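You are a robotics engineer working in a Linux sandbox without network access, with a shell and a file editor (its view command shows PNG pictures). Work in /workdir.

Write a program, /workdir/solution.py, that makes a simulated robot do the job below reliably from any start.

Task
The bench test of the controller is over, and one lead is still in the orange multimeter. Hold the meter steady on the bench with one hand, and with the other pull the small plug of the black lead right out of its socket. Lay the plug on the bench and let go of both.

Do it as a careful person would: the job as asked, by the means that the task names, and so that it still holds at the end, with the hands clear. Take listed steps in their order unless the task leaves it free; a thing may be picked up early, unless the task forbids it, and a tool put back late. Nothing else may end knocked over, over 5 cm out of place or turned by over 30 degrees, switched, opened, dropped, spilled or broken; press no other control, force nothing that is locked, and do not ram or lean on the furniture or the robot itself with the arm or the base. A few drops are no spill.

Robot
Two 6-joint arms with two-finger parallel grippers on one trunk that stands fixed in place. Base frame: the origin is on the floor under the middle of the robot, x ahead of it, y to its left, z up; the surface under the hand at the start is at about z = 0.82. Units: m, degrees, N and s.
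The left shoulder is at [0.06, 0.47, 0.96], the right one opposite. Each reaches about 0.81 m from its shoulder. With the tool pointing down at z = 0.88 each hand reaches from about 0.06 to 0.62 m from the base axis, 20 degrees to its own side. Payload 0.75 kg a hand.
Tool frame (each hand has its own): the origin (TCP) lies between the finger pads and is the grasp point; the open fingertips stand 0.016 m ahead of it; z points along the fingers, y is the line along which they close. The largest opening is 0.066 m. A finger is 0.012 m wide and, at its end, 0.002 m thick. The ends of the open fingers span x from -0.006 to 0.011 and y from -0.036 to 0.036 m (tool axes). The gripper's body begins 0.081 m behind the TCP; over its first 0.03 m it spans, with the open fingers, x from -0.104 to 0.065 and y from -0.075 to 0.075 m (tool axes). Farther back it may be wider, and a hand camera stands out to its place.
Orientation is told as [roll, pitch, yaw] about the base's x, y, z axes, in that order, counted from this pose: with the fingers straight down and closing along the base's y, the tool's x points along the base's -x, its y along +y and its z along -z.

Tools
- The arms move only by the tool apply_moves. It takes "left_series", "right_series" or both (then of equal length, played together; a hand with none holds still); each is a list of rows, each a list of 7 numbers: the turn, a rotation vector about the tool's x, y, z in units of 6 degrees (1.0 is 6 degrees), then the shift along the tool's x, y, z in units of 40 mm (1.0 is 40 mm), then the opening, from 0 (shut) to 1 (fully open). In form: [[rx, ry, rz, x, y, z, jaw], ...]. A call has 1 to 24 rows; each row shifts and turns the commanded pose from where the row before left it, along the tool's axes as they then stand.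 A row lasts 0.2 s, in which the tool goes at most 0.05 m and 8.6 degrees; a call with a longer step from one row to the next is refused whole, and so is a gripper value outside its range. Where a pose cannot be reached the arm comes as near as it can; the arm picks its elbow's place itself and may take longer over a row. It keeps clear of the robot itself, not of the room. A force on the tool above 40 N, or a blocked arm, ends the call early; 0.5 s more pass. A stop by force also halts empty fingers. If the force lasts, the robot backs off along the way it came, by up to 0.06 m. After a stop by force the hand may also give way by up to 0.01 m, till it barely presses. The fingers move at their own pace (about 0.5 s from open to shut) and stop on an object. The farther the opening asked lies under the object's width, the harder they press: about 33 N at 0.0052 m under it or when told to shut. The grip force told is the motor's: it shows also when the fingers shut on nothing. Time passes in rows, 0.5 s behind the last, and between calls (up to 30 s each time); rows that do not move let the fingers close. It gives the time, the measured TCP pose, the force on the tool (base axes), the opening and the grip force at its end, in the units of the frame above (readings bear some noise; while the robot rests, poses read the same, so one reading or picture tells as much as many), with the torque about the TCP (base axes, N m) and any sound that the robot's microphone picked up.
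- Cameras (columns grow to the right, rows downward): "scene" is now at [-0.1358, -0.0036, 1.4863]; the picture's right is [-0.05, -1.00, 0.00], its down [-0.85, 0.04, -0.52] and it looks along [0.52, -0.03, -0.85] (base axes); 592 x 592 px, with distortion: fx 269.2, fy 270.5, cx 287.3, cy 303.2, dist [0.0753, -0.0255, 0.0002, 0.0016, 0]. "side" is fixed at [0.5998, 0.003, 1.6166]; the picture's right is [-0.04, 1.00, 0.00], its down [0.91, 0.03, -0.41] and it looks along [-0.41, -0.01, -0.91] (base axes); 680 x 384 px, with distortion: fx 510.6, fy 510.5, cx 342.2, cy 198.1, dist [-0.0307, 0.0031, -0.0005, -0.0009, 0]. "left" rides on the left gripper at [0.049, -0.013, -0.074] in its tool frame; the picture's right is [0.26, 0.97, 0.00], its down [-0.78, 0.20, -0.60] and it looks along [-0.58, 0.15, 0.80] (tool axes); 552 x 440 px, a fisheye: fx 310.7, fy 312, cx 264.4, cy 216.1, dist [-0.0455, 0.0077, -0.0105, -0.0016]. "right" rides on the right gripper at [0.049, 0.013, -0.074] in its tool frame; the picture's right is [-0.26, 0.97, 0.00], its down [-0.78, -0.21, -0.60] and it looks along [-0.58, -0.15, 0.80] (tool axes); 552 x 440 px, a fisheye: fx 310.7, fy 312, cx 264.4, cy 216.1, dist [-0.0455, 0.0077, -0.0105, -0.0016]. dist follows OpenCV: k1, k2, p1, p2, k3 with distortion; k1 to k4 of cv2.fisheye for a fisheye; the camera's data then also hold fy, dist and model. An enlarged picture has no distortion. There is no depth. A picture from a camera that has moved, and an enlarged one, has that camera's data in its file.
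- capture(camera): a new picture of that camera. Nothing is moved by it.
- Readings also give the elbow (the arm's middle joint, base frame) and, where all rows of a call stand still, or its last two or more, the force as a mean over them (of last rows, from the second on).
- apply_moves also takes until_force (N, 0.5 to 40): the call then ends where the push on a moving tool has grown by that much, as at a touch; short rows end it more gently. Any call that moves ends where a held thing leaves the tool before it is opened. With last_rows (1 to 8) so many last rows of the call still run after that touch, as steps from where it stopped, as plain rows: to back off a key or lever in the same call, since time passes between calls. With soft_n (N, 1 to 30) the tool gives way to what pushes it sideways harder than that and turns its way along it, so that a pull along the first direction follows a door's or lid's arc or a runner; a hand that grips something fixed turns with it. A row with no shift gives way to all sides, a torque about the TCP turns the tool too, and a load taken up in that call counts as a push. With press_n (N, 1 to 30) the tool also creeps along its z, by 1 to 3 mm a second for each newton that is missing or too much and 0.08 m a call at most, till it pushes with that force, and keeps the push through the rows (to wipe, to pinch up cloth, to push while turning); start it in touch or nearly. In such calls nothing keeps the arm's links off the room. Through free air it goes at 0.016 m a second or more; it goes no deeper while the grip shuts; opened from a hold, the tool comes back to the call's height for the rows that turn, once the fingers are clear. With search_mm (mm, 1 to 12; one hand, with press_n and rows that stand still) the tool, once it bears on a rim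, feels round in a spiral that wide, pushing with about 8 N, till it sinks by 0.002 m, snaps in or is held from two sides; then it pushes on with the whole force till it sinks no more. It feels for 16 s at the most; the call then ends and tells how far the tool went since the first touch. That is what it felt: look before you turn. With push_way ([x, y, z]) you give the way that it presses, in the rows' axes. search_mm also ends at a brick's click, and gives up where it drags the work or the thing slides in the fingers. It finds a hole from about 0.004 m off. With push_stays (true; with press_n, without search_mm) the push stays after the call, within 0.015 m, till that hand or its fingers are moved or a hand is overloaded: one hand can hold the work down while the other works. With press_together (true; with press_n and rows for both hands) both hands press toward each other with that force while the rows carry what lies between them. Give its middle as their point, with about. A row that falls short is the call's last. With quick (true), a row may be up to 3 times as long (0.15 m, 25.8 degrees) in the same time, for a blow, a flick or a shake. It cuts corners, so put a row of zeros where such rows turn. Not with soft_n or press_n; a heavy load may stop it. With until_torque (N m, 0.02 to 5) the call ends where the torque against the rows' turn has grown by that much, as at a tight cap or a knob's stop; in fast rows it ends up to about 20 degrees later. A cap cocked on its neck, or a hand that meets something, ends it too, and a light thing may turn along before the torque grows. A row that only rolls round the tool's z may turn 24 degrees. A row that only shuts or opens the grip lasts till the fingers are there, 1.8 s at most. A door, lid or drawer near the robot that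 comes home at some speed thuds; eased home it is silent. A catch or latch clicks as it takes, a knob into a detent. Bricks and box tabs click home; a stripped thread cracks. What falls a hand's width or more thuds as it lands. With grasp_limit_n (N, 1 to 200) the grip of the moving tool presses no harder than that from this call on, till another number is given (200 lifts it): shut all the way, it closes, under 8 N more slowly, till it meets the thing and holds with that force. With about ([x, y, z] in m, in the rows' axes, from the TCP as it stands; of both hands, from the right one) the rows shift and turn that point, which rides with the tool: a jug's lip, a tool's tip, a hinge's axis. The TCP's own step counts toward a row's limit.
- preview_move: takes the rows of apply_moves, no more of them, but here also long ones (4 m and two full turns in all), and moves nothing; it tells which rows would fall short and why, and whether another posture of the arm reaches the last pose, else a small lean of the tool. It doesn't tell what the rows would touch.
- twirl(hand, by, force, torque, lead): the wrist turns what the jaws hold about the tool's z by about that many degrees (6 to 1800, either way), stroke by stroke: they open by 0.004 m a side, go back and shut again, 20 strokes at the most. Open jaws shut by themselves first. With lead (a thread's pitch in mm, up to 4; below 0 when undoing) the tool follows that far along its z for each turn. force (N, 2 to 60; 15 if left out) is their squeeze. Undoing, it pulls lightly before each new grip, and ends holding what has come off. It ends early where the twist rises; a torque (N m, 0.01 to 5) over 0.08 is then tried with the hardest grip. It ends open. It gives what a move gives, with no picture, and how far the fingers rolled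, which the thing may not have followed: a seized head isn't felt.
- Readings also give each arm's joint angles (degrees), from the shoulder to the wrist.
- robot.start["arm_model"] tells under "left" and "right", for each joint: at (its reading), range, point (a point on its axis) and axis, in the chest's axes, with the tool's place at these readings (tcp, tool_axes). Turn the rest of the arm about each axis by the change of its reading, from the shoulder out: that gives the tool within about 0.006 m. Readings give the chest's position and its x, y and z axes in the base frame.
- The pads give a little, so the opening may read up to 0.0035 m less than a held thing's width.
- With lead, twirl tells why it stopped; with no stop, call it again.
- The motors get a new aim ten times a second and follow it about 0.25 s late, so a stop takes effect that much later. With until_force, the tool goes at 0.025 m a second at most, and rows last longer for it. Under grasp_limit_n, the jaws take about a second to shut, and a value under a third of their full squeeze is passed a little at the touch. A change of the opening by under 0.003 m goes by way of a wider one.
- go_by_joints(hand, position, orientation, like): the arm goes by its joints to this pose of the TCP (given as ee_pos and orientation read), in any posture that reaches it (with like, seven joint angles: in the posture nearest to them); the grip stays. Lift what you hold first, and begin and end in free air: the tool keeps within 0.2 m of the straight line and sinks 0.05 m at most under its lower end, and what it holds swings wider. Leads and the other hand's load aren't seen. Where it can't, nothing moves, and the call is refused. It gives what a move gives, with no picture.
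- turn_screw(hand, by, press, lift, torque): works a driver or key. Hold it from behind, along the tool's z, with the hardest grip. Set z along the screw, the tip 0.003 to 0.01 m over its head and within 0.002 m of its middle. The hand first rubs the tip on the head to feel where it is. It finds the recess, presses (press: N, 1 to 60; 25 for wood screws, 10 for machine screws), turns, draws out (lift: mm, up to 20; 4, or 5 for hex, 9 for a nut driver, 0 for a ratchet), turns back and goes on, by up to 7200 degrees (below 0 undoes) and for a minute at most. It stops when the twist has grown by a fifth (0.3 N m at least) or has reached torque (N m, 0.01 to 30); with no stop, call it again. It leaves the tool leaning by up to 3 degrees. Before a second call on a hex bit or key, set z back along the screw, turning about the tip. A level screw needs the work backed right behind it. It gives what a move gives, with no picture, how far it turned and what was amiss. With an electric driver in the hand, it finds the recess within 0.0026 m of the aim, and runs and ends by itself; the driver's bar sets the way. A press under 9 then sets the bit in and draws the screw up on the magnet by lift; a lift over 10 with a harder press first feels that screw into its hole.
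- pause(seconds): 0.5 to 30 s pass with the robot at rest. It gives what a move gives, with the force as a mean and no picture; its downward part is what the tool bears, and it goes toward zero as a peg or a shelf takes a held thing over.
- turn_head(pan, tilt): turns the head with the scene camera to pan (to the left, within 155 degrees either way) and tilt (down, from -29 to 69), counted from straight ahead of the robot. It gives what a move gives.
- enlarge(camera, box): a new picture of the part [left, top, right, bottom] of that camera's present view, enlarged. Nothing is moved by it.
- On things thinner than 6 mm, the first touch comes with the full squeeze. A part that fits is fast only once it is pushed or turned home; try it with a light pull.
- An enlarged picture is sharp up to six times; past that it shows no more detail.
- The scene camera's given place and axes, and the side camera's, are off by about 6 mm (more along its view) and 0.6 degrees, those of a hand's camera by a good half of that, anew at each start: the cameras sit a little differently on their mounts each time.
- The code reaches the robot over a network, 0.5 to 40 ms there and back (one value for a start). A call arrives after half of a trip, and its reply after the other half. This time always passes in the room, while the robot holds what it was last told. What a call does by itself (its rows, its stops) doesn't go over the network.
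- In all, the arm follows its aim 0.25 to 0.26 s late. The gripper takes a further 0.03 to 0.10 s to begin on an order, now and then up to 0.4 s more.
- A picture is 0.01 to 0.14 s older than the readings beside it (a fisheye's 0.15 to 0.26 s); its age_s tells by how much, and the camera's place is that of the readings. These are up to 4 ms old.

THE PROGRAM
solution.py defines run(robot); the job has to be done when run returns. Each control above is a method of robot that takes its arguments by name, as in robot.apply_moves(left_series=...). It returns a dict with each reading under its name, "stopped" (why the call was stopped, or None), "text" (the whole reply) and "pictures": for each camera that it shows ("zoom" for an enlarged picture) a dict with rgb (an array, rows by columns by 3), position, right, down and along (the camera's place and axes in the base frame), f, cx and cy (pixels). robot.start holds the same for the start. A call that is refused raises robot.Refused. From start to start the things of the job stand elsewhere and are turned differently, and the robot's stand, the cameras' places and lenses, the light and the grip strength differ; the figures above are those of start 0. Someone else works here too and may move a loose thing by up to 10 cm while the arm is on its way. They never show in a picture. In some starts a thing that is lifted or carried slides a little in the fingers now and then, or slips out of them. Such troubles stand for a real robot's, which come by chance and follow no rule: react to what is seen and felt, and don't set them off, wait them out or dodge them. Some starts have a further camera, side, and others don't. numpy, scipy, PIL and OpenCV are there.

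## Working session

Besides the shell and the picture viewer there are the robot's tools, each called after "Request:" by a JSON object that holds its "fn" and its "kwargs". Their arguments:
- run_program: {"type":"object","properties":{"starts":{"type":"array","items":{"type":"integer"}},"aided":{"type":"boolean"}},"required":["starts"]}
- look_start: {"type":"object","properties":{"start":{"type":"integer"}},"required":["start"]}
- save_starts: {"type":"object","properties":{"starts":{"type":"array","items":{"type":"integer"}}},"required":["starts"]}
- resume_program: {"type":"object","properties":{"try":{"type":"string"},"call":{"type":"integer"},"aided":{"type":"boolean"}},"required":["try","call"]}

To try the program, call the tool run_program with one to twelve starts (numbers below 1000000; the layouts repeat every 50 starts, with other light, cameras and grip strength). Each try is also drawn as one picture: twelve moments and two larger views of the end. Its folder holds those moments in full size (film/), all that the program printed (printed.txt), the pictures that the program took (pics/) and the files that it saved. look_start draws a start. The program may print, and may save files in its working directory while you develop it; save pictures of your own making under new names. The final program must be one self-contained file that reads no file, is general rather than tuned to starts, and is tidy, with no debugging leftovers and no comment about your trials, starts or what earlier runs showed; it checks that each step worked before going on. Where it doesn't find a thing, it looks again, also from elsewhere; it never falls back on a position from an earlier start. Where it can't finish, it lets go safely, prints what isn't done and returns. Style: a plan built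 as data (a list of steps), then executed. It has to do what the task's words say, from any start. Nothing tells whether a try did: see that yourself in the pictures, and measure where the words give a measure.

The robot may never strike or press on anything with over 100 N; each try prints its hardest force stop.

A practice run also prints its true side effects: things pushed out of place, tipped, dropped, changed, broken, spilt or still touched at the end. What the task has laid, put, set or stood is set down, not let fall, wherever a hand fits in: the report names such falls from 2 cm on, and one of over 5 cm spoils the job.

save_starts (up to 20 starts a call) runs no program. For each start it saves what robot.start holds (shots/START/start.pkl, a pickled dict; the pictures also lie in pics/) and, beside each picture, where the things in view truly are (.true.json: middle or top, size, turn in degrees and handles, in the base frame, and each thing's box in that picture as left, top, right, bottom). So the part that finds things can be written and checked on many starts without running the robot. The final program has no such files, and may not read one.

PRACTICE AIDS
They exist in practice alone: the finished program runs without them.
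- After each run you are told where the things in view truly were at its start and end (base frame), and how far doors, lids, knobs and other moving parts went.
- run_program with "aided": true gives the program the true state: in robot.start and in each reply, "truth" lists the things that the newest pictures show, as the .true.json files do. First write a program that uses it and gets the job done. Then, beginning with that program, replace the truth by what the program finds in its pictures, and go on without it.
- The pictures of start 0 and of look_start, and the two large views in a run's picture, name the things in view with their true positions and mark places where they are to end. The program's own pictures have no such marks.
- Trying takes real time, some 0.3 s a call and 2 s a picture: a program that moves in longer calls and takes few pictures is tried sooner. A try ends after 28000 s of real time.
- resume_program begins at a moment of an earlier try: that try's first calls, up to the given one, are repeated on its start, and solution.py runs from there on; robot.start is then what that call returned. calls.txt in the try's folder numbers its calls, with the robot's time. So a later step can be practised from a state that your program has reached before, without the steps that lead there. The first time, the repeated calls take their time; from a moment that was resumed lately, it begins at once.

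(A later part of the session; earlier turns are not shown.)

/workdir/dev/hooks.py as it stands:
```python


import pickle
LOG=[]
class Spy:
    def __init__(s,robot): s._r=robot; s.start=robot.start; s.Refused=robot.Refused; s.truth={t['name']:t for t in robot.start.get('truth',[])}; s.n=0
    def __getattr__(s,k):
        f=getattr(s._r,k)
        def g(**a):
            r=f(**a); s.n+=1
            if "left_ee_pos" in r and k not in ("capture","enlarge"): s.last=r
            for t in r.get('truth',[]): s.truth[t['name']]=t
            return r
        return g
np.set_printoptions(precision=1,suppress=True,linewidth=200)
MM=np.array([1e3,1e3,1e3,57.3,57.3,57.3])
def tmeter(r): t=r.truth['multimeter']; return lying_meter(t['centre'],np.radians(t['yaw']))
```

View /workdir/m.png

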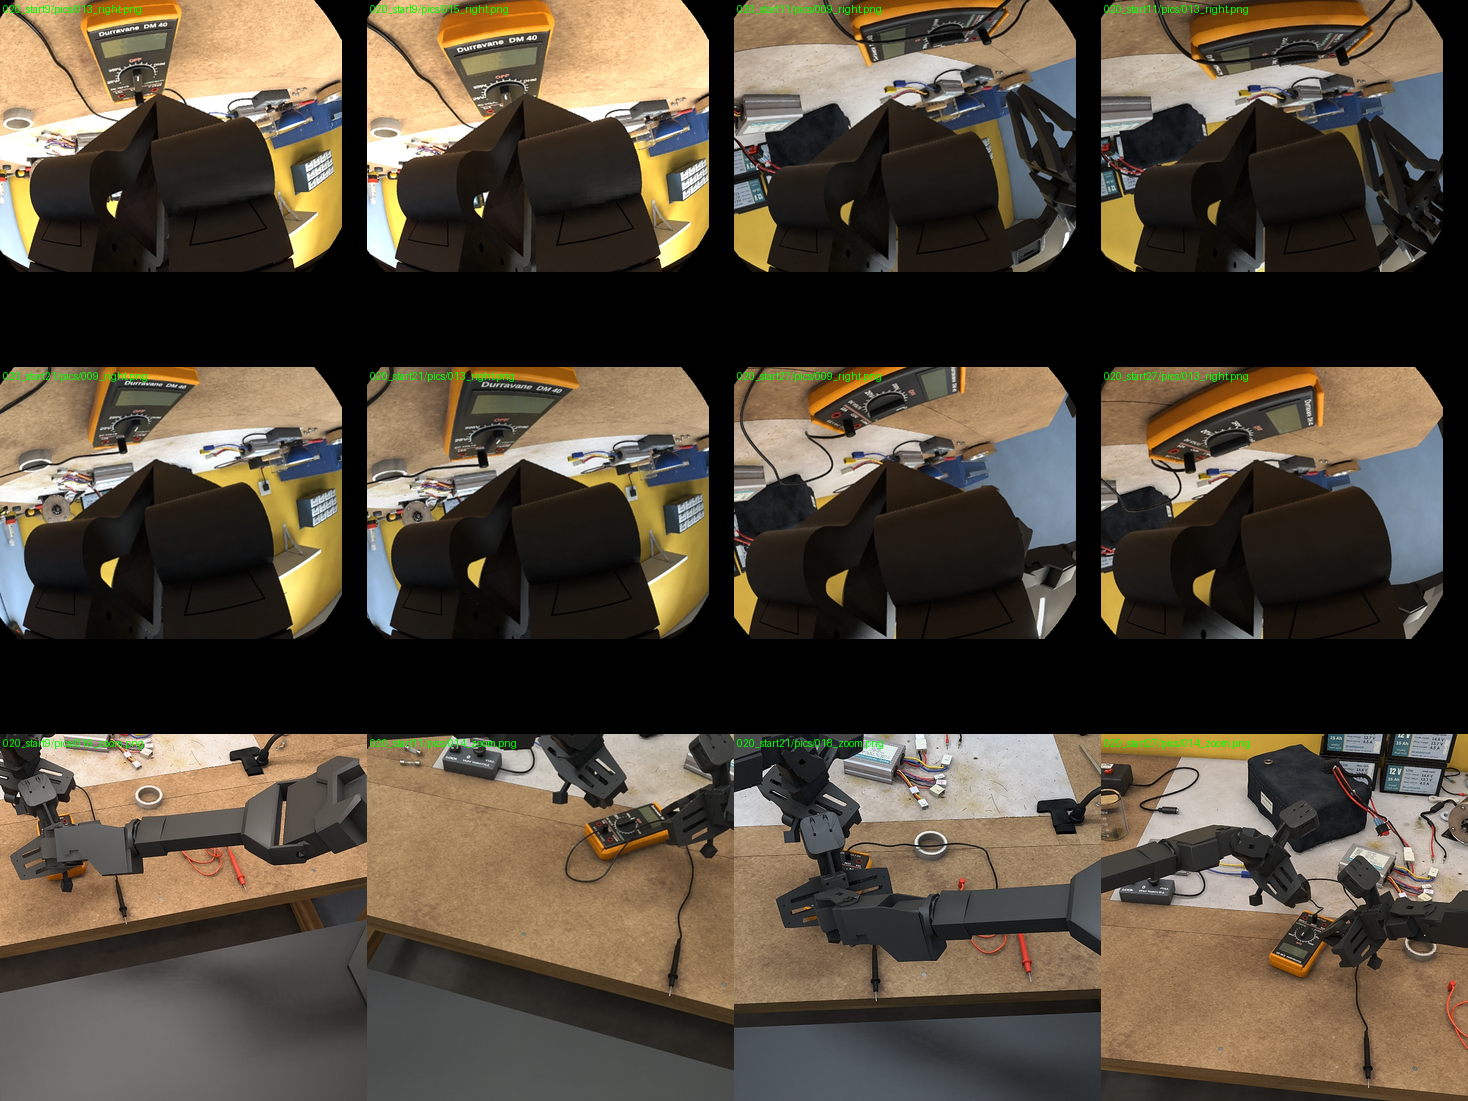

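```bash
cd /workdir; ls; cat mk.sh; wc -l src/*; cat src/a_head.py src/b_vision.py
```

```text
dev
m.png
m2.png
mk.sh
pics
runs
shots
solution.py
src
start0
tab.py
#!/bin/sh
cd /workdir; cat src/[a-y]_*.py dev/hooks.py $1 > solution.py
  105 src/a_head.py
  161 src/b_vision.py
   55 src/c_fingers.py
  110 src/d_arm.py
   92 src/e_rig.py
  132 src/f_plan.py
  147 src/g_job.py
  802 total
"""Unplug the black test lead from the multimeter and lay its plug on the bench."""
import itertools

import cv2
import numpy as np
from scipy.ndimage import map_coordinates
from scipy.optimize import minimize
from scipy.spatial.distance import cdist
from scipy.spatial.transform import Rotation

UP = np.array([0.0, 0.0, 1.0])
HANDS = ("left", "right")
BENCH_Z = 0.82

# The meter's frame: origin in the middle of its face, y toward the display, z up.
FACE_HEIGHT = 0.030
METER_HALF = np.array([0.037, 0.067])
SOCKET = np.array([0.0, -0.046, 0.0])


# ---------------------------------------------------------------- geometry

def turn(rotvec):
    return Rotation.from_rotvec(rotvec).as_matrix()


def rotvec(matrix):
    return Rotation.from_matrix(matrix).as_rotvec()


def unit(v):
    return v / np.linalg.norm(v, axis=-1, keepdims=True)


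class Pose:
    """A place p and axes R (as columns)."""

    def __init__(self, p, R):
        self.p, self.R = np.asarray(p, float), np.asarray(R, float)

    def __call__(self, points):
        return np.asarray(points) @ self.R.T + self.p

    def __matmul__(self, other):
        return Pose(self(other.p), self.R @ other.R)

    def __add__(self, twist):
        """Shifted by twist[:3] and turned by twist[3:], both in the outer frame."""
        return Pose(self.p + twist[:3], turn(twist[3:]) @ self.R)

    def __sub__(self, other):
        return np.r_[self.p - other.p, rotvec(self.R @ other.R.T)]

    def shifted(self, shift):
        return Pose(self.p + shift, self.R)

    def inverse(self):
        return Pose(-self.R.T @ self.p, self.R.T)

    @property
    def yaw(self):
        return np.arctan2(self.R[1, 0] - self.R[0, 1], self.R[0, 0] + self.R[1, 1])


def lying_meter(xy, yaw):
    return Pose([xy[0], xy[1], BENCH_Z + FACE_HEIGHT], turn(yaw * UP))


class View:
    """A picture with its lens and its camera's pose."""

    def __init__(self, picture):
        self.rgb = picture["rgb"].astype(np.float32)
        axes = np.column_stack([picture[k] for k in ("right", "down", "along")])
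        self.pose = Pose(picture["position"], turn(rotvec(axes)))
        self.focal = np.array([picture["f"], picture.get("fy", picture["f"])])
        self.centre = np.array([picture["cx"], picture["cy"]])
        self.dist = np.array(picture.get("dist", np.zeros(5)))
        self.fisheye = picture.get("model") == "fisheye"
        self.usable = np.ones(self.rgb.shape[:2], np.float32)

    def project(self, points):
        x, y, z = np.moveaxis((points - self.pose.p) @ self.pose.R, -1, 0)
        off_axis = np.hypot(x, y) + 1e-9
        angle = np.arctan2(off_axis, z)
        if self.fisheye:
            scale = angle * np.polyval([*self.dist[::-1], 1], angle ** 2) / off_axis
            u, v = x * scale, y * scale
        else:
            k1, k2, p1, p2, k3 = self.dist
            x, y = x / np.maximum(z, 1e-6), y / np.maximum(z, 1e-6)
            r2 = x * x + y * y
            scale = np.polyval([k3, k2, k1, 1], r2)
            u = x * scale + 2 * p1 * x * y + p2 * (r2 + 2 * x * x)
            v = y * scale + 2 * p2 * x * y + p1 * (r2 + 2 * y * y)
        pixels = np.stack([u, v], -1) * self.focal + self.centre
        return np.where((angle < (1.25 if self.fisheye else 1.0))[..., None], pixels, -1e3)

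    def sample(self, points):
        """The colours at a grid of points, and where these are in plain view."""
        pixels = self.project(points).astype(np.float32)
        colours = cv2.remap(self.rgb, pixels, None, cv2.INTER_LINEAR)
        return colours, (cv2.remap(self.usable, pixels, None, cv2.INTER_LINEAR) > 0.99).astype(np.float32)


# ---------------------------------------------------------------- finding the meter

# The print on the face, in mm: text, left, right, middle height, letter height.
LABELS = [("Durravane", -23.1, 3.9, 56.5, 3.9), ("DM 40", 7.2, 23.1, 56.5, 3.9),
          ("OFF", -5.2, 5.0, 17.7, 3.9), ("200V", -24.0, -13.4, 8.8, 3.4),
          ("OHM", 15.9, 26.2, 5.2, 3.4), ("20V", -29.3, -18.9, -11.4, 4.1),
          ("DC VOLTS", -28.0, -9.0, -27.2, 2.9), ("CONTINUITY", 6.4, 28.2, -27.2, 2.7),
          ("10A", -24.5, -16.5, -36.8, 3.4), ("COM", -7.8, 2.5, -36.8, 3.4),
          ("V OHM", 11.5, 26.1, -36.8, 3.4), ("600 V MAX", -17.6, 2.0, -56.4, 2.9),
          ("FUSED", 4.6, 17.5, -56.4, 2.9)]
DRAWN_HALF = np.array([0.048, 0.078])
DRAWN_STEP = 0.000125


def draw_meter():
    """The meter as seen from above, on a patch of bench."""
    x, y = np.moveaxis(grid(DRAWN_HALF, DRAWN_STEP)[..., :2] * 1000, -1, 0)
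    from_dial = np.hypot(x, y + 7)
    from_tick = from_dial * np.abs(np.sin(12 * np.arctan2(y + 7, x))) / 12
    from_socket = np.hypot(np.abs(x) - 19, y + 46)
    white = np.array([235, 235, 235])
    image = np.full((*x.shape, 3), (160, 125, 92), np.float32)
    for area, colour in [
            ((np.abs(x) < 37) & (np.abs(y) < 67), (230, 145, 25)),
            ((np.abs(x) < 31) & (np.abs(y) < 61.5), (75, 75, 78)),
            ((np.abs(x) < 23.6) & (np.abs(y - 39.35) < 9.55), (140, 142, 125)),
            ((np.abs(x) < 26.6) & (np.abs(y + 33) < 0.6), (215, 115, 105)),
            (np.abs(from_dial - 17.45) < 0.45, white),
            ((np.abs(from_dial - 18.9) < 1.3) & (from_tick < 0.45), white),
            (from_socket < 4.2, (160, 65, 65)),
            (np.hypot(x, y + 46) < 5, (35, 35, 35))]:
        image[area] = colour
    for text, left, right, middle, height in LABELS:
        ink = cv2.putText(np.zeros((120, 800), np.uint8), text, (20, 90), cv2.FONT_HERSHEY_SIMPLEX, 3, 255, 14)
        u, v, w, h = cv2.boundingRect(ink)
        rows, columns = np.abs(y[:, 0] - middle) < height / 2, (x[0] > left) & (x[0] < right)
        ink = cv2.resize(ink[v:v + h, u:u + w], (columns.sum(), rows.sum()), interpolation=cv2.INTER_AREA)
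        area = np.ix_(rows, columns)
        image[area] += (white - image[area]) * (ink[::-1, :, None] / 255)
    return image


def grid(half, step):
    """Points of the plane z = 0; rows go along y, columns along x."""
    nx, ny = np.round(2 * np.asarray(half) / step).astype(int)
    x, y = np.meshgrid((np.arange(nx) - (nx - 1) / 2) * step, (np.arange(ny) - (ny - 1) / 2) * step)
    return np.stack([x, y, np.zeros_like(x)], -1)


def smooth(values, weight, sigma):
    total = cv2.GaussianBlur(weight, (0, 0), sigma, borderType=cv2.BORDER_CONSTANT)
    return cv2.GaussianBlur(values * weight, (0, 0), sigma, borderType=cv2.BORDER_CONSTANT) / (total + 1e-4)


def brightness(colours):
    return np.log(colours.max(-1) + 25)


def band(values, weight, fine, coarse):
    return (smooth(values, weight, fine) - smooth(values, weight, coarse)) * weight


class MeterModel:
    """Finds the meter's pose in a picture by matching it with a drawing."""

    def __init__(self):
        self.drawing = draw_meter()

    def drawn(self, step):
        return cv2.resize(self.drawing, grid(DRAWN_HALF, step).shape[1::-1], interpolation=cv2.INTER_AREA)

    def match(self, view, meter, reach, step):
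        """Slides the drawing over the plane of a guess: the best score and pose."""
        def features(colours, seen):
            orange = (colours[..., 0] - colours[..., 2]) / (colours.max(-1) + 25)
            return np.dstack([band(c, seen, 0.7, 0.012 / step) for c in (brightness(colours), 1.5 * orange)])

        def slide(image, pattern):
            return cv2.matchTemplate(image, pattern, cv2.TM_CCORR)

        drawn = self.drawn(step)
        whole = np.ones(drawn.shape[:2], np.float32)
        pattern = features(drawn, whole)
        margin = np.ceil(reach / step) * step
        colours, seen = view.sample(meter(grid(DRAWN_HALF + margin, step)))
        image = features(colours, seen)
        energy = (pattern ** 2).sum(-1)
        covered = np.maximum(slide(seen, energy), 0.4 * energy.sum())
        score = slide(image, pattern) / np.sqrt((np.maximum(slide((image ** 2).sum(-1), whole), 0) + 1) * covered)
        _, best, _, place = cv2.minMaxLoc(score)
        return best, Pose(meter([*(np.array(place) * step - margin), 0]), meter.R)

    def search(self, view, guesses, reach, step):
        """The matches for all guesses, the best first."""
        found = sorted((self.match(view, g, reach, step) for g in guesses), key=lambda m: -m[0])
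        return [pose for _, pose in found]

    def fit(self, view, meter, tilt_free=True):
        """Aligns the print on the face; gives the pose and the share of the print that agrees."""
        for step, fine, rounds in ((0.002, 1.0, 8), (0.001, 1.3, 8), (0.001, 0.8, 6)):
            points = grid(DRAWN_HALF, step)
            x, y = points[..., 0], points[..., 1]
            flat = (np.abs(x) < 0.0295) & (np.abs(y) < 0.0595) & (np.hypot(x, y + 0.007) > 0.0145)
            flat &= np.hypot(x, y - SOCKET[1]) > 0.006
            drawn = brightness(self.drawn(step))
            for _ in range(rounds):
                colours, seen = view.sample(meter(points))
                seen = seen * flat
                if seen.sum() < 0.15 * flat.sum():
                    return meter, 0.0
                image, pattern = (band(c, seen, fine, 3 * fine) for c in (brightness(colours), drawn))
                image_size, pattern_size = (np.sqrt(smooth(c * c, seen, 4 * fine) + 2e-4) for c in (image, pattern))
                image, pattern = image / image_size, pattern / pattern_size
                agreement = np.clip(smooth(image * pattern, seen, 3 * fine), 0, 1)
                inner = cv2.erode(seen, np.ones((3, 3), np.uint8)) > 0
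                # A point of the face that moves seems to slide along the line of sight.
                sight = points[inner] - meter.inverse()(view.pose.p)
                dy, dx = (g[inner] for g in np.gradient((image + pattern) / 2, step))
                slope = np.column_stack([dx, dy, -(dx * sight[:, 0] + dy * sight[:, 1]) / sight[:, 2]])
                rates = np.hstack([slope, np.cross(points[inner], slope)])
                if not tilt_free:
                    rates[:, 2:5] = 0
                weighted = rates.T * agreement[inner] ** 2
                damping = np.diag([1e5, 1e5, 1e5, 2e3, 2e3, 2e3])
                change = np.linalg.solve(weighted @ rates + damping, weighted @ (pattern - image)[inner])
                meter = meter @ Pose(change[:3], turn(change[3:]))
        detail = band(drawn, flat.astype(np.float32), fine, 3 * fine) ** 2
        return meter, float((detail * seen)[agreement > 0.6].sum() / detail.sum())

    def locate(self, view, guess, reach, yaws, tilt_free=True):
        """The best fit within this reach of a guess, and turned from it by one of these angles."""
        guesses = [Pose(guess.p, guess.R @ turn(np.radians(yaw) * UP)) for yaw in yaws]
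        fits = [self.fit(view, match, tilt_free) for match in self.search(view, guesses, reach, 0.002)[:2]]
        return max(fits, key=lambda fit: fit[1])

    def clear_of_lead(self, view, meter, places):
        """For places on the face: 1 where no lead runs near, down to 0 where one does."""
        step = 0.001
        points = grid(DRAWN_HALF, step)
        shade = brightness(view.sample(meter(points))[0])
        trough = cv2.morphologyEx(cv2.erode(shade, np.ones((3, 3))), cv2.MORPH_BLACKHAT, np.ones((9, 9)))
        drawn = cv2.morphologyEx(cv2.erode(brightness(self.drawn(step)), np.ones((3, 3))), cv2.MORPH_BLACKHAT, np.ones((9, 9)))
        dark = (trough - cv2.dilate(drawn, np.ones((3, 3))) > 0.25) & (np.hypot(points[..., 0], points[..., 1] + 0.007) > 0.021)
        return [1 - min(dark[np.linalg.norm(points - place, axis=-1) < 0.008].sum() / 25, 1) for place in places]


def bare_bench(view, meter):
    """Spots of the bench round the plug's end of the meter, and how far each is from anything that lies there."""
    step = 0.001
    points = grid([0.15, 0.12], step) + SOCKET - FACE_HEIGHT * UP
    colours, seen = view.sample(meter(points))
    tones = np.log(cv2.GaussianBlur(colours, (0, 0), 1.5) + 10)
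    tones -= np.median(tones[(seen > 0) & (from_case(points) > 0.02)], axis=0)
    light = tones.mean(-1)
    bare = (seen > 0) & (np.abs(light) < 0.42) & (np.abs(tones - light[..., None]).max(-1) < 0.15) & (from_case(points) > 0)
    free = cv2.distanceTransform(np.pad(bare, 1).astype(np.uint8), cv2.DIST_L2, 5)[1:-1, 1:-1] * step
    spots, free = points[::8, ::8].reshape(-1, 3), free[::8, ::8].ravel()
    wanted = (spots[:, 1] < -0.02) & (from_case(spots) > 0.02)
    return spots[wanted], free[wanted]
```

```bash
cd /workdir; cat src/c_fingers.py src/d_arm.py src/e_rig.py
```

```text
# ---------------------------------------------------------------- the fingers in a hand's own camera

MAX_OPENING = 0.066
TIP = np.array([0.0032, 0.0, 0.0164])
# One finger in the tool frame, y counted from its pad: the outline that the camera sees, and its root.
FINGER_OUTLINE = np.array([[14.3, 15.1, -14], [8.1, 2.2, 16.4], [8.1, 0, 16.4], [-1.8, 0, 16.4], [-12.6, 3, -14]]) / 1000
FINGER_ROOT = np.array([[19, 5, -34], [19, 23, -34], [28, 6, -44], [28, 26, -44], [28, 7, -56], [28, 27, -56],
                        [-28, 7, -56], [-28, 27, -56]]) / 1000


def on_finger(points, side, opening):
    return (points + [0, opening / 2, 0]) * [1, side, 1]


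def on_fingers(points, opening):
    return np.vstack([on_finger(points, side, opening) for side in (1, -1)])


def seat_camera(view, opening):
    """The camera's pose in the tool frame, shifted till the fingers' outline lies on their edges."""
    edges = [(a + (b - a) * share, b - a, side)
             for side in (1, -1) for i in (0, 2, 3)
             for a, b in [on_finger(FINGER_OUTLINE[i:i + 2], side, opening)]
             for share in np.linspace(0.15, 0.9, 12)]
    points, ways, sides = (np.array(column) for column in zip(*edges))
    along = unit(view.project(points + 0.01 * ways) - view.project(points))
    outward = np.column_stack([-along[:, 1], along[:, 0]]) * sides[:, None]

    def rises(shifts, image, gap):
        pixels = view.project(points - np.reshape(shifts, (-1, 1, 3)))
        outer, inner = (map_coordinates(image, np.moveaxis(pixels + way * gap * outward, -1, 0)[::-1], order=1)
                        for way in (1, -1))
        return outer - inner

    wide, sharp = cv2.GaussianBlur(brightness(view.rgb), (0, 0), 2.5), cv2.GaussianBlur(view.rgb.max(-1), (0, 0), 1)
    shifts = np.array(list(itertools.product(np.arange(-0.012, 0.0121, 0.0015), repeat=3)))
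    shift = shifts[rises(shifts, wide, 3).mean(-1).argmax()]
    shift = minimize(lambda s: -rises(s, sharp, 1).mean(), shift, method="Nelder-Mead",
                     options=dict(initial_simplex=shift + np.vstack([np.zeros(3), 0.001 * np.eye(3)]), xatol=2e-5)).x
    return view.pose.shifted(shift), (rises(shift, wide, 3) > 0.25).mean()


def hide_fingers(view, tool, opening):
    """Marks the fingers, and the rim of the lens, as not in plain view."""
    corners = np.vstack([FINGER_OUTLINE, FINGER_ROOT])
    shares = np.linspace(0, 1, 7)[:, None, None, None]
    body = (corners[:, None] * shares + corners[None] * (1 - shares)).reshape(-1, 3)
    for side in (1, -1):
        pixels = view.project(tool(on_finger(body, side, opening)))
        cv2.fillConvexPoly(view.usable, cv2.convexHull(pixels[pixels[:, 0] > -999].astype(np.int32)), 0)
    rows, columns = np.indices(view.usable.shape)
    view.usable[np.hypot(columns - view.centre[0], rows - view.centre[1]) > view.focal[0]] = 0
    view.usable = cv2.erode(view.usable, np.ones((5, 5), np.uint8))


# ---------------------------------------------------------------- the arms

FINGERS_DOWN = np.diag([-1.0, 1.0, -1.0])
# From the waist to the wrist: how stiffly each joint follows its aim (N m per radian).
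JOINT_STIFFNESS = np.array([60.0, 135.0, 165.0, 30.0, 40.0, 30.0])
# How far the shoulder's aim must run back before the shoulder follows it upward.
SHOULDER_SLACK = np.radians(2.0)
SLOW, BRISK = 0.007, 0.022


class Trouble(Exception):
    """A step did not work."""


def leaning(azimuth, lean):
    """Tool axes with the fingers leaning toward an azimuth and closing level."""
    return turn(azimuth * UP) @ turn([0, -lean, 0]) @ FINGERS_DOWN


def tip_at(place, axes):
    """The tool's pose with the fingertips at a place."""
    return Pose(place - axes @ TIP, axes)


def between(start, end, count):
    return [start + (end - start) * (i + 1) / count for i in range(count)]


def rows_for(twist, pace):
    return int(np.ceil(max(np.linalg.norm(twist[:3]) / pace, np.linalg.norm(twist[3:]) / min(4 * pace, 0.1))))


class Arm:
    """One arm: its kinematics, its readings, and the pose that it was last told to take."""

    def __init__(self, name, start):
        self.name = name
        self.side = 1 if name == "left" else -1
        model = start["arm_model"][name]
        chest = Pose(start["chest position"], np.transpose(start["chest axes"]))
        self.joints = [i for i, axis in enumerate(model["axis"]) if np.any(axis)]
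        self.points = chest(model["point"])[self.joints]
        self.axes = unit(np.array(model["axis"])[self.joints] @ chest.R.T)
        self.model_angles = np.radians(model["at"])[self.joints]
        self.model_tool = chest @ Pose(model["tcp"], turn(rotvec(np.transpose(model["tool_axes"]))))
        self.shoulder = self.points[1]
        self.lengths = np.linalg.norm(np.diff([*self.points[[1, 2, 4]], self.model_tool.p], axis=0), axis=1)
        self.read(start)
        self.jaw = 1.0
        self.aim, self.rising, self.sinking_lag = self.tool, False, 0.0

    def read(self, reply):
        name = self.name
        spin = Rotation.from_euler("xyz", reply[name + "_orientation"], degrees=True).as_matrix()
        self.tool = Pose(reply[name + "_ee_pos"], spin @ FINGERS_DOWN)
        self.tip = self.tool(TIP)
        self.angles = np.radians(reply[name + "_joint angles"])[self.joints]
        self.opening = reply[name + "_grip_width"]
        self.force = np.array(reply.get(name + "_mean force", reply[name + "_ft_force"]))

    def kinematics(self, angles):
        """The tool's pose at these joint angles, and its twist per radian of each joint."""
        link, points, axes = Pose(np.zeros(3), np.eye(3)), [], []
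        for point, axis, change in zip(self.points, self.axes, angles - self.model_angles):
            points.append(link(point))
            axes.append(link.R @ axis)
            spin = turn(axis * change)
            link = link @ Pose(point - spin @ point, spin)
        tool = link @ self.model_tool
        return tool, np.hstack([np.cross(axes, tool.p - points), axes]).T

    def twist_for(self, change):
        """The tool's twist for a change of the joint angles."""
        return self.kinematics(self.angles + change)[0] - self.kinematics(self.angles)[0]

    def take_up_slack(self, twist):
        """The twist that uses up the shoulder's slack, where this move makes the shoulder turn back."""
        shoulder_rate = np.linalg.pinv(self.kinematics(self.angles)[1], rcond=1e-3)[1]
        change, lag = shoulder_rate @ twist, shoulder_rate @ (self.aim - self.tool)
        if abs(change) < np.radians(0.2) or (change < 0) == self.rising:
            return np.zeros(6)
        self.rising = not self.rising
        if self.rising:
            self.sinking_lag = min(lag, np.radians(0.6))
        return self.twist_for(np.eye(6)[1] * (-SHOULDER_SLACK if self.rising else self.sinking_lag - lag))

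    def give_under(self, force):
        """The twist by which the aim has to run ahead for the fingertips to push with this force."""
        rates = self.kinematics(self.angles)[1]
        return self.twist_for(rates.T @ np.r_[force, np.cross(self.tool.R @ TIP, force)] / JOINT_STIFFNESS)

    def posture(self, tool):
        """For a pose of the tool: the elbow's bend, and how far the wrist bends downward."""
        upper, fore, hand = self.lengths
        reach = tool([0, 0, -hand]) - self.shoulder
        span = np.linalg.norm(reach)
        bend = np.arccos(np.clip((span ** 2 - upper ** 2 - fore ** 2) / (2 * upper * fore), -1, 1))
        slope = np.arcsin(reach[2] / span) - bend / 2
        above_forearm = np.cos(slope) * UP - np.sin(slope) * unit(reach * [1, 1, 0])
        return bend, np.arcsin(-tool.R[:, 2] @ above_forearm)

    def rows_through(self, aims):
        rows = []
        for aim in aims:
            step = self.aim.inverse() @ aim
            rows.append([*(np.degrees(rotvec(step.R)) / 6).tolist(), *(step.p / 0.04).tolist(), float(self.jaw)])
            self.aim = aim
        return rows


class Rig:
    """The robot: both arms and the cameras."""

    def __init__(self, robot):
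        self.robot = robot
        self.arms = [Arm(name, robot.start) for name in HANDS]
        self.mounts = {}

    def note(self, reply):
        for arm in self.arms:
            arm.read(reply)

    def play(self, twists, pace=SLOW, rest=3):
        """Changes the arms' aims by these twists, all at once, and lets the arms come to rest; tells of a stop."""
        slacks = {arm: arm.take_up_slack(twist) for arm, twist in twists.items()}
        lead_in = max(rows_for(slack, BRISK) for slack in slacks.values())
        count = max(rows_for(twist, pace) for twist in twists.values())
        paths = {}
        for arm, twist in twists.items():
            start = arm.aim + slacks[arm]
            paths[arm] = between(arm.aim, start, lead_in) + between(start, start + twist, count) + [start + twist] * rest
        for first in range(0, lead_in + count + rest, 24):
            reply = self.robot.apply_moves(**{arm.name + "_series": arm.rows_through(path[first:first + 24])
                                              for arm, path in paths.items()})
            self.note(reply)
            if reply["stopped"]:
                for arm in paths:
                    arm.aim, arm.rising = arm.tool, False
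                return reply["stopped"]
        return None

    def move(self, targets, pace=SLOW):
        """Takes tools straight toward these poses; each comes to rest a little off its own."""
        for _ in range(3):
            stopped = self.play({arm: target - arm.tool for arm, target in targets.items()}, pace)
            if not stopped:
                return
            pace = SLOW / 2
        raise Trouble(stopped)

    def settle(self, arm, target, tolerance):
        """Moves till the fingertips are where they are meant to be."""
        for _ in range(10):
            self.move({arm: target})
            if np.linalg.norm(arm.tip - target(TIP)) < tolerance:
                return
            if not -0.022 < arm.aim.p[2] - arm.tool.p[2] < 0.045:
                break
        raise Trouble(f"the {arm.name} hand does not get to its place")

    def push(self, arm, force):
        """Adds this force to what the fingertips push with."""
        stopped = self.play({arm: arm.give_under(force)})
        if stopped:
            raise Trouble(stopped)

    def relax(self, arm):
        """Ends a push without moving the hand."""
        arm.rising = arm.aim.p[2] < arm.tool.p[2]
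        self.play({arm: arm.tool - arm.aim})
        arm.rising = False

    def set_jaw(self, arm, opening):
        arm.jaw = opening / MAX_OPENING
        self.play({arm: np.zeros(6)}, rest=6)

    def hand_view(self, arm):
        """A picture from a hand's camera; the camera's seat is taken from the best sight of the fingers so far."""
        view = View(self.robot.capture(camera=arm.name)["pictures"][arm.name])
        mount, trust = self.mounts.get(arm, (None, -1))
        if trust < 0.95:
            view.pose = arm.tool.inverse() @ view.pose
            mount, trust = max((mount, trust), seat_camera(view, arm.opening), key=lambda seat: seat[1])
            self.mounts[arm] = mount, trust
        view.pose = arm.tool @ mount
        hide_fingers(view, arm.tool, arm.opening)
        return view

    def seat_cameras(self):
        for arm in self.arms:
            self.hand_view(arm)

    def scene_view(self):
        return View(self.robot.capture(camera="scene")["pictures"]["scene"])

    def scene_zoom(self, scene, place, radius=0.17):
        """An enlarged picture of the bench round a place."""
        half = int(max(radius * scene.focal[0] / np.linalg.norm(place - scene.pose.p), 49))
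        u, v = np.clip(scene.project(place), half, np.array(scene.rgb.shape[1::-1]) - half).astype(int).tolist()
        return View(self.robot.enlarge(camera="scene", box=[u - half, v - half, u + half, v + half])["pictures"]["zoom"])
```

```bash
cd /workdir; cat src/f_plan.py src/g_job.py
```

```text
# ---------------------------------------------------------------- choosing where the hands go
# Poses are planned in the meter's frame, so that each hand can follow the meter with its own camera.

DIAL = np.array([0.0, -0.007, 0.0])
PIN_DEPTH = 0.004
GRIP_HEIGHT = 0.007
GRIP_DEPTH = 0.003
LIFT = 0.020
WIDE = 0.028
# The right hand as balls in its tool frame (x, y, z, radius), in mm.
FINGER_BALLS = np.array([(3, 1, 8, 8), (1, 6, -10, 14), (1, 13, -32, 20), (2, 17, -55, 26), (0, 17, -72, 20)]) / 1000
BODY_BALLS = np.array([*((0, y, -92, 22) for y in (-62, -37, -12, 12, 37, 62)),
                       *((x, y, z, 19) for x, z in ((-97, -115), (-79, -123)) for y in (-10, 10)),
                       (53, 13, -86, 14), (-50, 0, -128, 20), (-10, 0, -120, 36), (0, 0, -155, 36), (0, 0, -195, 40)]) / 1000
RADII = np.r_[BODY_BALLS[:, 3], FINGER_BALLS[:, 3], FINGER_BALLS[:, 3]]
FINGER_EDGES = np.linspace(FINGER_OUTLINE[[1, 2, 3]], [*FINGER_ROOT[[1, 0]], FINGER_OUTLINE[4]], 12).reshape(-1, 3)
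PRESS_POINTS = np.array([(x, y, 0) for y in (22, 34) for x in (0, -10, 10, -20, 20)]) / 1000


def balls(arm, tool, opening):
    return tool(np.vstack([BODY_BALLS[:, :3] * [1, -arm.side, 1], on_fingers(FINGER_BALLS[:, :3], opening)]))


def hand_gaps(these, those):
    """The gap between each of these hands and each of those, given as arrays of balls."""
    those = np.reshape(those, (-1, 3))
    return np.array([(cdist(hand, those) - RADII[:, None]).min(0).reshape(-1, len(RADII)) - RADII for hand in these]).min(-1)


def outside(sideways, upward):
    """The distance from a body, given how far a point lies beyond its side and above its top."""
    return np.hypot(np.maximum(sideways, 0), np.maximum(upward, 0)) + np.minimum(np.maximum(sideways, upward), 0)


def from_case(points):
    return outside(*np.moveaxis(np.abs(points[..., :2]) - METER_HALF, -1, 0))


def room_for(arm, tool, opening, on_face):
    """The least gap from the fingers to the dial or the case, and from the hand's body to the meter or the bench."""
    def gaps(points, with_case):
        dial = outside(np.linalg.norm((points - DIAL)[:, :2], axis=1) - 0.017, points[:, 2] - 0.010)
        return np.minimum(dial, outside(from_case(points), points[:, 2] - 0.002)) if with_case else dial

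    body = balls(arm, tool, opening)[:len(BODY_BALLS)]
    return (gaps(tool(on_fingers(FINGER_EDGES, opening)), not on_face).min(),
            (np.minimum(gaps(body, True), body[:, 2] + FACE_HEIGHT) - BODY_BALLS[:, 3]).min())


def short_of(value, wanted, least):
    """A cost: 0 from the wanted value on, 1 at the least that will do, and steep beyond that."""
    share = np.maximum((wanted - value) / (wanted - least), 0)
    return share ** 2 + 30 * np.maximum(share - 1, 0)


def pose_cost(arm, meter, tool, opening, on_face=True):
    bend, wrist = np.degrees(arm.posture(meter @ tool))
    finger_room, body_room = room_for(arm, tool, opening, on_face)
    return (2 * short_of(bend, 60, 32) + short_of(wrist, 25, 4)
            + short_of(finger_room, 0.010 if on_face else 0.020, 0.005) + short_of(body_room, 0.025, 0.008))


def stances(arm, meter, place):
    """Ways for a hand to come at a place: the tool's axes, their lean, and a cost for reaching round."""
    way = place - meter.inverse()(arm.shoulder)
    return [(leaning(np.arctan2(way[1], way[0]) + np.radians(swing), np.radians(lean)), lean, (swing / 45) ** 2)
            for swing in range(-56, 57, 7) for lean in range(14, 63, 4)]


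def heading(axes):
    """The level direction in which the fingers lean."""
    return np.cross(axes[:, 1], UP)


def backed_off(tool, height):
    """The pose at this height on a hand's way in."""
    return tool.shifted(height * (UP - 0.6 * heading(tool.R)))


def grips(arm, meter):
    """Poses with the plug between the fingertips and the lead running along their gap, with their costs."""
    for axes, lean, cost in stances(arm, meter, SOCKET):
        tool = tip_at(SOCKET + GRIP_HEIGHT * UP + GRIP_DEPTH * heading(axes), axes)
        lead_to_jaws = np.degrees(np.arccos(min(abs(axes[1, 1]), 1)))
        yield cost + short_of(lead_to_jaws, 78, 35) + short_of(-lean, -26, -54) + pose_cost(arm, meter, tool, WIDE), tool


def presses(arm, meter, clear):
    """Poses with the shut fingertips on the face, with their costs: there the pull has little leverage, and no lead lies."""
    for point, share in zip(PRESS_POINTS, clear):
        leverage = ((METER_HALF - SOCKET[:2] * np.sign(point[:2])) / (METER_HALF - np.abs(point[:2]))).max()
        point_cost = 0.5 * leverage + 10 * abs(point[0]) + 3 * (1 - share)
        for axes, lean, cost in stances(arm, meter, point):
            tool = Pose(point - axes @ FINGER_OUTLINE[2], axes)
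            yield point_cost + cost + 0.5 * short_of(-lean, -35, -62) + pose_cost(arm, meter, tool, 0), tool


def cheapest(options, count):
    costs, tools = zip(*sorted(options, key=lambda option: option[0])[:count])
    return np.array(costs), tools


def crowding(holder, presses, puller, grips):
    """The cost of each pair of poses for how near the hands come, also while the plug's hand rises."""
    pressing = [balls(holder, tool, 0) for tool in presses]
    gripping = np.array([balls(puller, tool, WIDE) for tool in grips])
    gaps = np.min([hand_gaps(pressing, gripping + height * UP) for height in (0, 0.022, 0.045)], axis=0)
    return 2 * short_of(gaps, 0.038, 0.014)


def best_pair(holder, puller, meter, clear):
    """The cheapest press and grip that leave room between the hands."""
    press_costs, press_tools = cheapest(presses(holder, meter, clear), 500)
    grip_costs, grip_tools = cheapest(grips(puller, meter), 80)
    costs = press_costs[:, None] + grip_costs + crowding(holder, press_tools, puller, grip_tools)
    i, j = np.unravel_index(costs.argmin(), costs.shape)
    return costs[i, j], holder, puller, press_tools[i], grip_tools[j]


def best_resting_pose(holder, puller, meter, press, grip, spots, free):
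    """The pose that sets the held plug on bare bench near the socket, clear of the meter and the other hand."""
    def options():
        for spot, radius in zip(spots, free):
            tool = grip.shifted(spot - SOCKET + PIN_DEPTH * UP)
            yield (2 * short_of(radius, 0.035, 0.010) + short_of(from_case(spot), 0.045, 0.020)
                   + 12 * np.linalg.norm(spot - SOCKET) + pose_cost(puller, meter, tool, WIDE, on_face=False)), tool

    costs, tools = cheapest(options(), 200)
    halfway = [tool.shifted((grip.p - tool.p) * [0.5, 0.5, 1]) for tool in tools]
    return tools[np.argmin(costs + sum(crowding(holder, [press], puller, way)[0] for way in (tools, halfway)))]


# ---------------------------------------------------------------- the job

HOVER = 0.06
HOLD_FORCE = 13.0


class Job:
    """The steps of the job, and what they know."""

    def __init__(self, robot):
        self.rig = Rig(robot)
        self.model = MeterModel()

    def park(self):
        for arm in self.rig.arms:
            arm.jaw = 1.0
        self.rig.move({arm: Pose([0.27, 0.30 * arm.side, 1.04], FINGERS_DOWN) for arm in self.rig.arms}, BRISK)

    def glance(self, arm, reach=0.006):
        """Follows the meter with a hand's camera; tells whether enough of it was seen near its last place."""
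        view, before = self.rig.hand_view(arm), self.seen[arm]
        meter, quality = self.model.locate(view, before, reach, [0] if reach < 0.01 else [-8, -4, 0, 4, 8])
        self.q = quality
        found = quality > 0.25 and np.linalg.norm(meter.p - before.p) < 1.3 * reach
        if found:
            self.seen[arm] = meter
        return found

    def look(self, arm, reach=0.006):
        if not self.glance(arm, reach):
            raise Trouble(f"the {arm.name} camera does not see the meter where it was")

    def reach(self, arm, pose):
        self.rig.move({arm: self.seen[arm] @ pose})

    def tip_miss(self, arm, pose):
        return self.seen[arm].inverse()(arm.tip) - pose(TIP)

    def home_in(self, arm, pose, tolerance):
        """Moves and looks in turn till the fingertips are at their place."""
        for _ in range(5):
            self.rig.settle(arm, self.seen[arm] @ pose, tolerance)
            self.glance(arm)
            if np.linalg.norm(self.tip_miss(arm, pose)) < tolerance:
                return
        raise Trouble(f"the {arm.name} hand does not come to rest at its place")

    def find_meter(self):
        self.park()
        for pan in (None, 0, 20, -20):
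            if pan is not None:
                self.rig.robot.turn_head(pan=pan, tilt=50)
            scene = self.rig.scene_view()
            guesses = [lying_meter([0.42, 0.03], np.radians(yaw)) for yaw in range(0, 360, 10)]
            guess = self.model.search(scene, guesses, 0.36, 0.004)[0]
            self.zoom = self.rig.scene_zoom(scene, guess(SOCKET))
            self.meter, quality = self.model.locate(self.zoom, guess, 0.02, [-5, 0, 5, 175, 180, 185], tilt_free=False)
            if quality > 0.35:
                self.rig.seat_cameras()
                return
        raise Trouble("the meter is not to be seen")

    def choose_places(self):
        clear = self.model.clear_of_lead(self.zoom, self.meter, PRESS_POINTS)
        pairs = [best_pair(*arms, self.meter, clear) for arms in itertools.permutations(self.rig.arms)]
        cost, self.holder, self.puller, self.press, self.grip = min(pairs, key=lambda pair: pair[0])
        if cost > 25:
            raise Trouble("the hands cannot both get at the meter")
        self.rest = best_resting_pose(self.holder, self.puller, self.meter, self.press, self.grip,
                                      *bare_bench(self.zoom, self.meter))

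    def hover(self):
        poses = {self.holder: self.press, self.puller: self.grip}
        self.seen = {arm: self.meter for arm in poses}
        self.holder.jaw, self.puller.jaw = 0.0, WIDE / MAX_OPENING
        self.rig.move({arm: self.meter @ backed_off(pose, HOVER + 0.03) for arm, pose in poses.items()}, BRISK)
        self.rig.move({arm: self.meter @ backed_off(pose, HOVER) for arm, pose in poses.items()})
        for arm in poses:
            self.look(arm, reach=0.03)

    def hold_meter(self):
        arm = self.holder
        self.reach(arm, backed_off(self.press, 0.035))
        self.look(arm)
        self.home_in(arm, backed_off(self.press, 0.014), 0.003)
        self.reach(arm, self.press.shifted(-0.003 * UP))
        self.rig.push(arm, -HOLD_FORCE * UP)
        if np.linalg.norm(self.tip_miss(arm, self.press)) > 0.007:
            raise Trouble("the fingers do not bear on the meter's face")

    def grip_plug(self):
        arm = self.puller
        self.look(arm)
        self.reach(arm, backed_off(self.grip, 0.035))
        self.look(arm)
        self.home_in(arm, backed_off(self.grip, 0.017), 0.0025)
        self.home_in(arm, self.grip, 0.0025)
        self.rig.set_jaw(arm, 0)
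        self.check_held()

    def check_held(self):
        if not 0.004 < self.puller.opening < 0.014:
            raise Trouble("the plug is not between the fingers")

    def pull_plug(self):
        arm = self.puller
        start = arm.tip
        for _ in range(12):
            self.rig.push(arm, 1.5 * UP)
            self.check_held()
            if arm.tip[2] - start[2] > 0.006:
                break
        self.rig.set_jaw(arm, 0)
        self.glance(arm)
        if self.tip_miss(arm, self.grip)[2] < 0.009:
            raise Trouble("the plug does not come out")

    def lay_plug(self):
        arm = self.puller
        height = self.grip.p[2] + LIFT - self.rest.p[2]
        self.rig.settle(arm, self.seen[arm] @ self.grip.shifted(self.tip_miss(arm, self.grip) * [1, 1, 0] + LIFT * UP), 0.004)
        for pose in between(self.seen[arm].inverse() @ arm.tool, self.rest.shifted(height * UP), 2):
            self.reach(arm, pose)
            self.check_held()
        self.rig.settle(arm, self.seen[arm] @ self.rest.shifted(0.018 * UP), 0.004)
        self.reach(arm, self.rest.shifted(-0.002 * UP))
        self.check_held()

    def let_go(self):
        self.rig.relax(self.puller)
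        self.rig.set_jaw(self.puller, WIDE)
        self.reach(self.puller, backed_off(self.rest, 0.05))
        self.rig.relax(self.holder)
        self.reach(self.holder, backed_off(self.press, 0.04))
        self.rig.move({self.holder: self.meter @ backed_off(self.press, 0.1), self.puller: self.meter @ backed_off(self.rest, 0.12)}, BRISK)
        self.park()

    def check_result(self):
        self.rig.scene_zoom(self.rig.scene_view(), self.meter(self.rest(TIP)), 0.1)


PLAN = [("find the meter", Job.find_meter), ("choose the places for the hands", Job.choose_places),
        ("bring both hands over the meter", Job.hover), ("hold the meter", Job.hold_meter),
        ("grip the plug", Job.grip_plug), ("pull the plug out", Job.pull_plug),
        ("lay the plug on the bench", Job.lay_plug), ("let go of both", Job.let_go), ("check the result", Job.check_result)]
```

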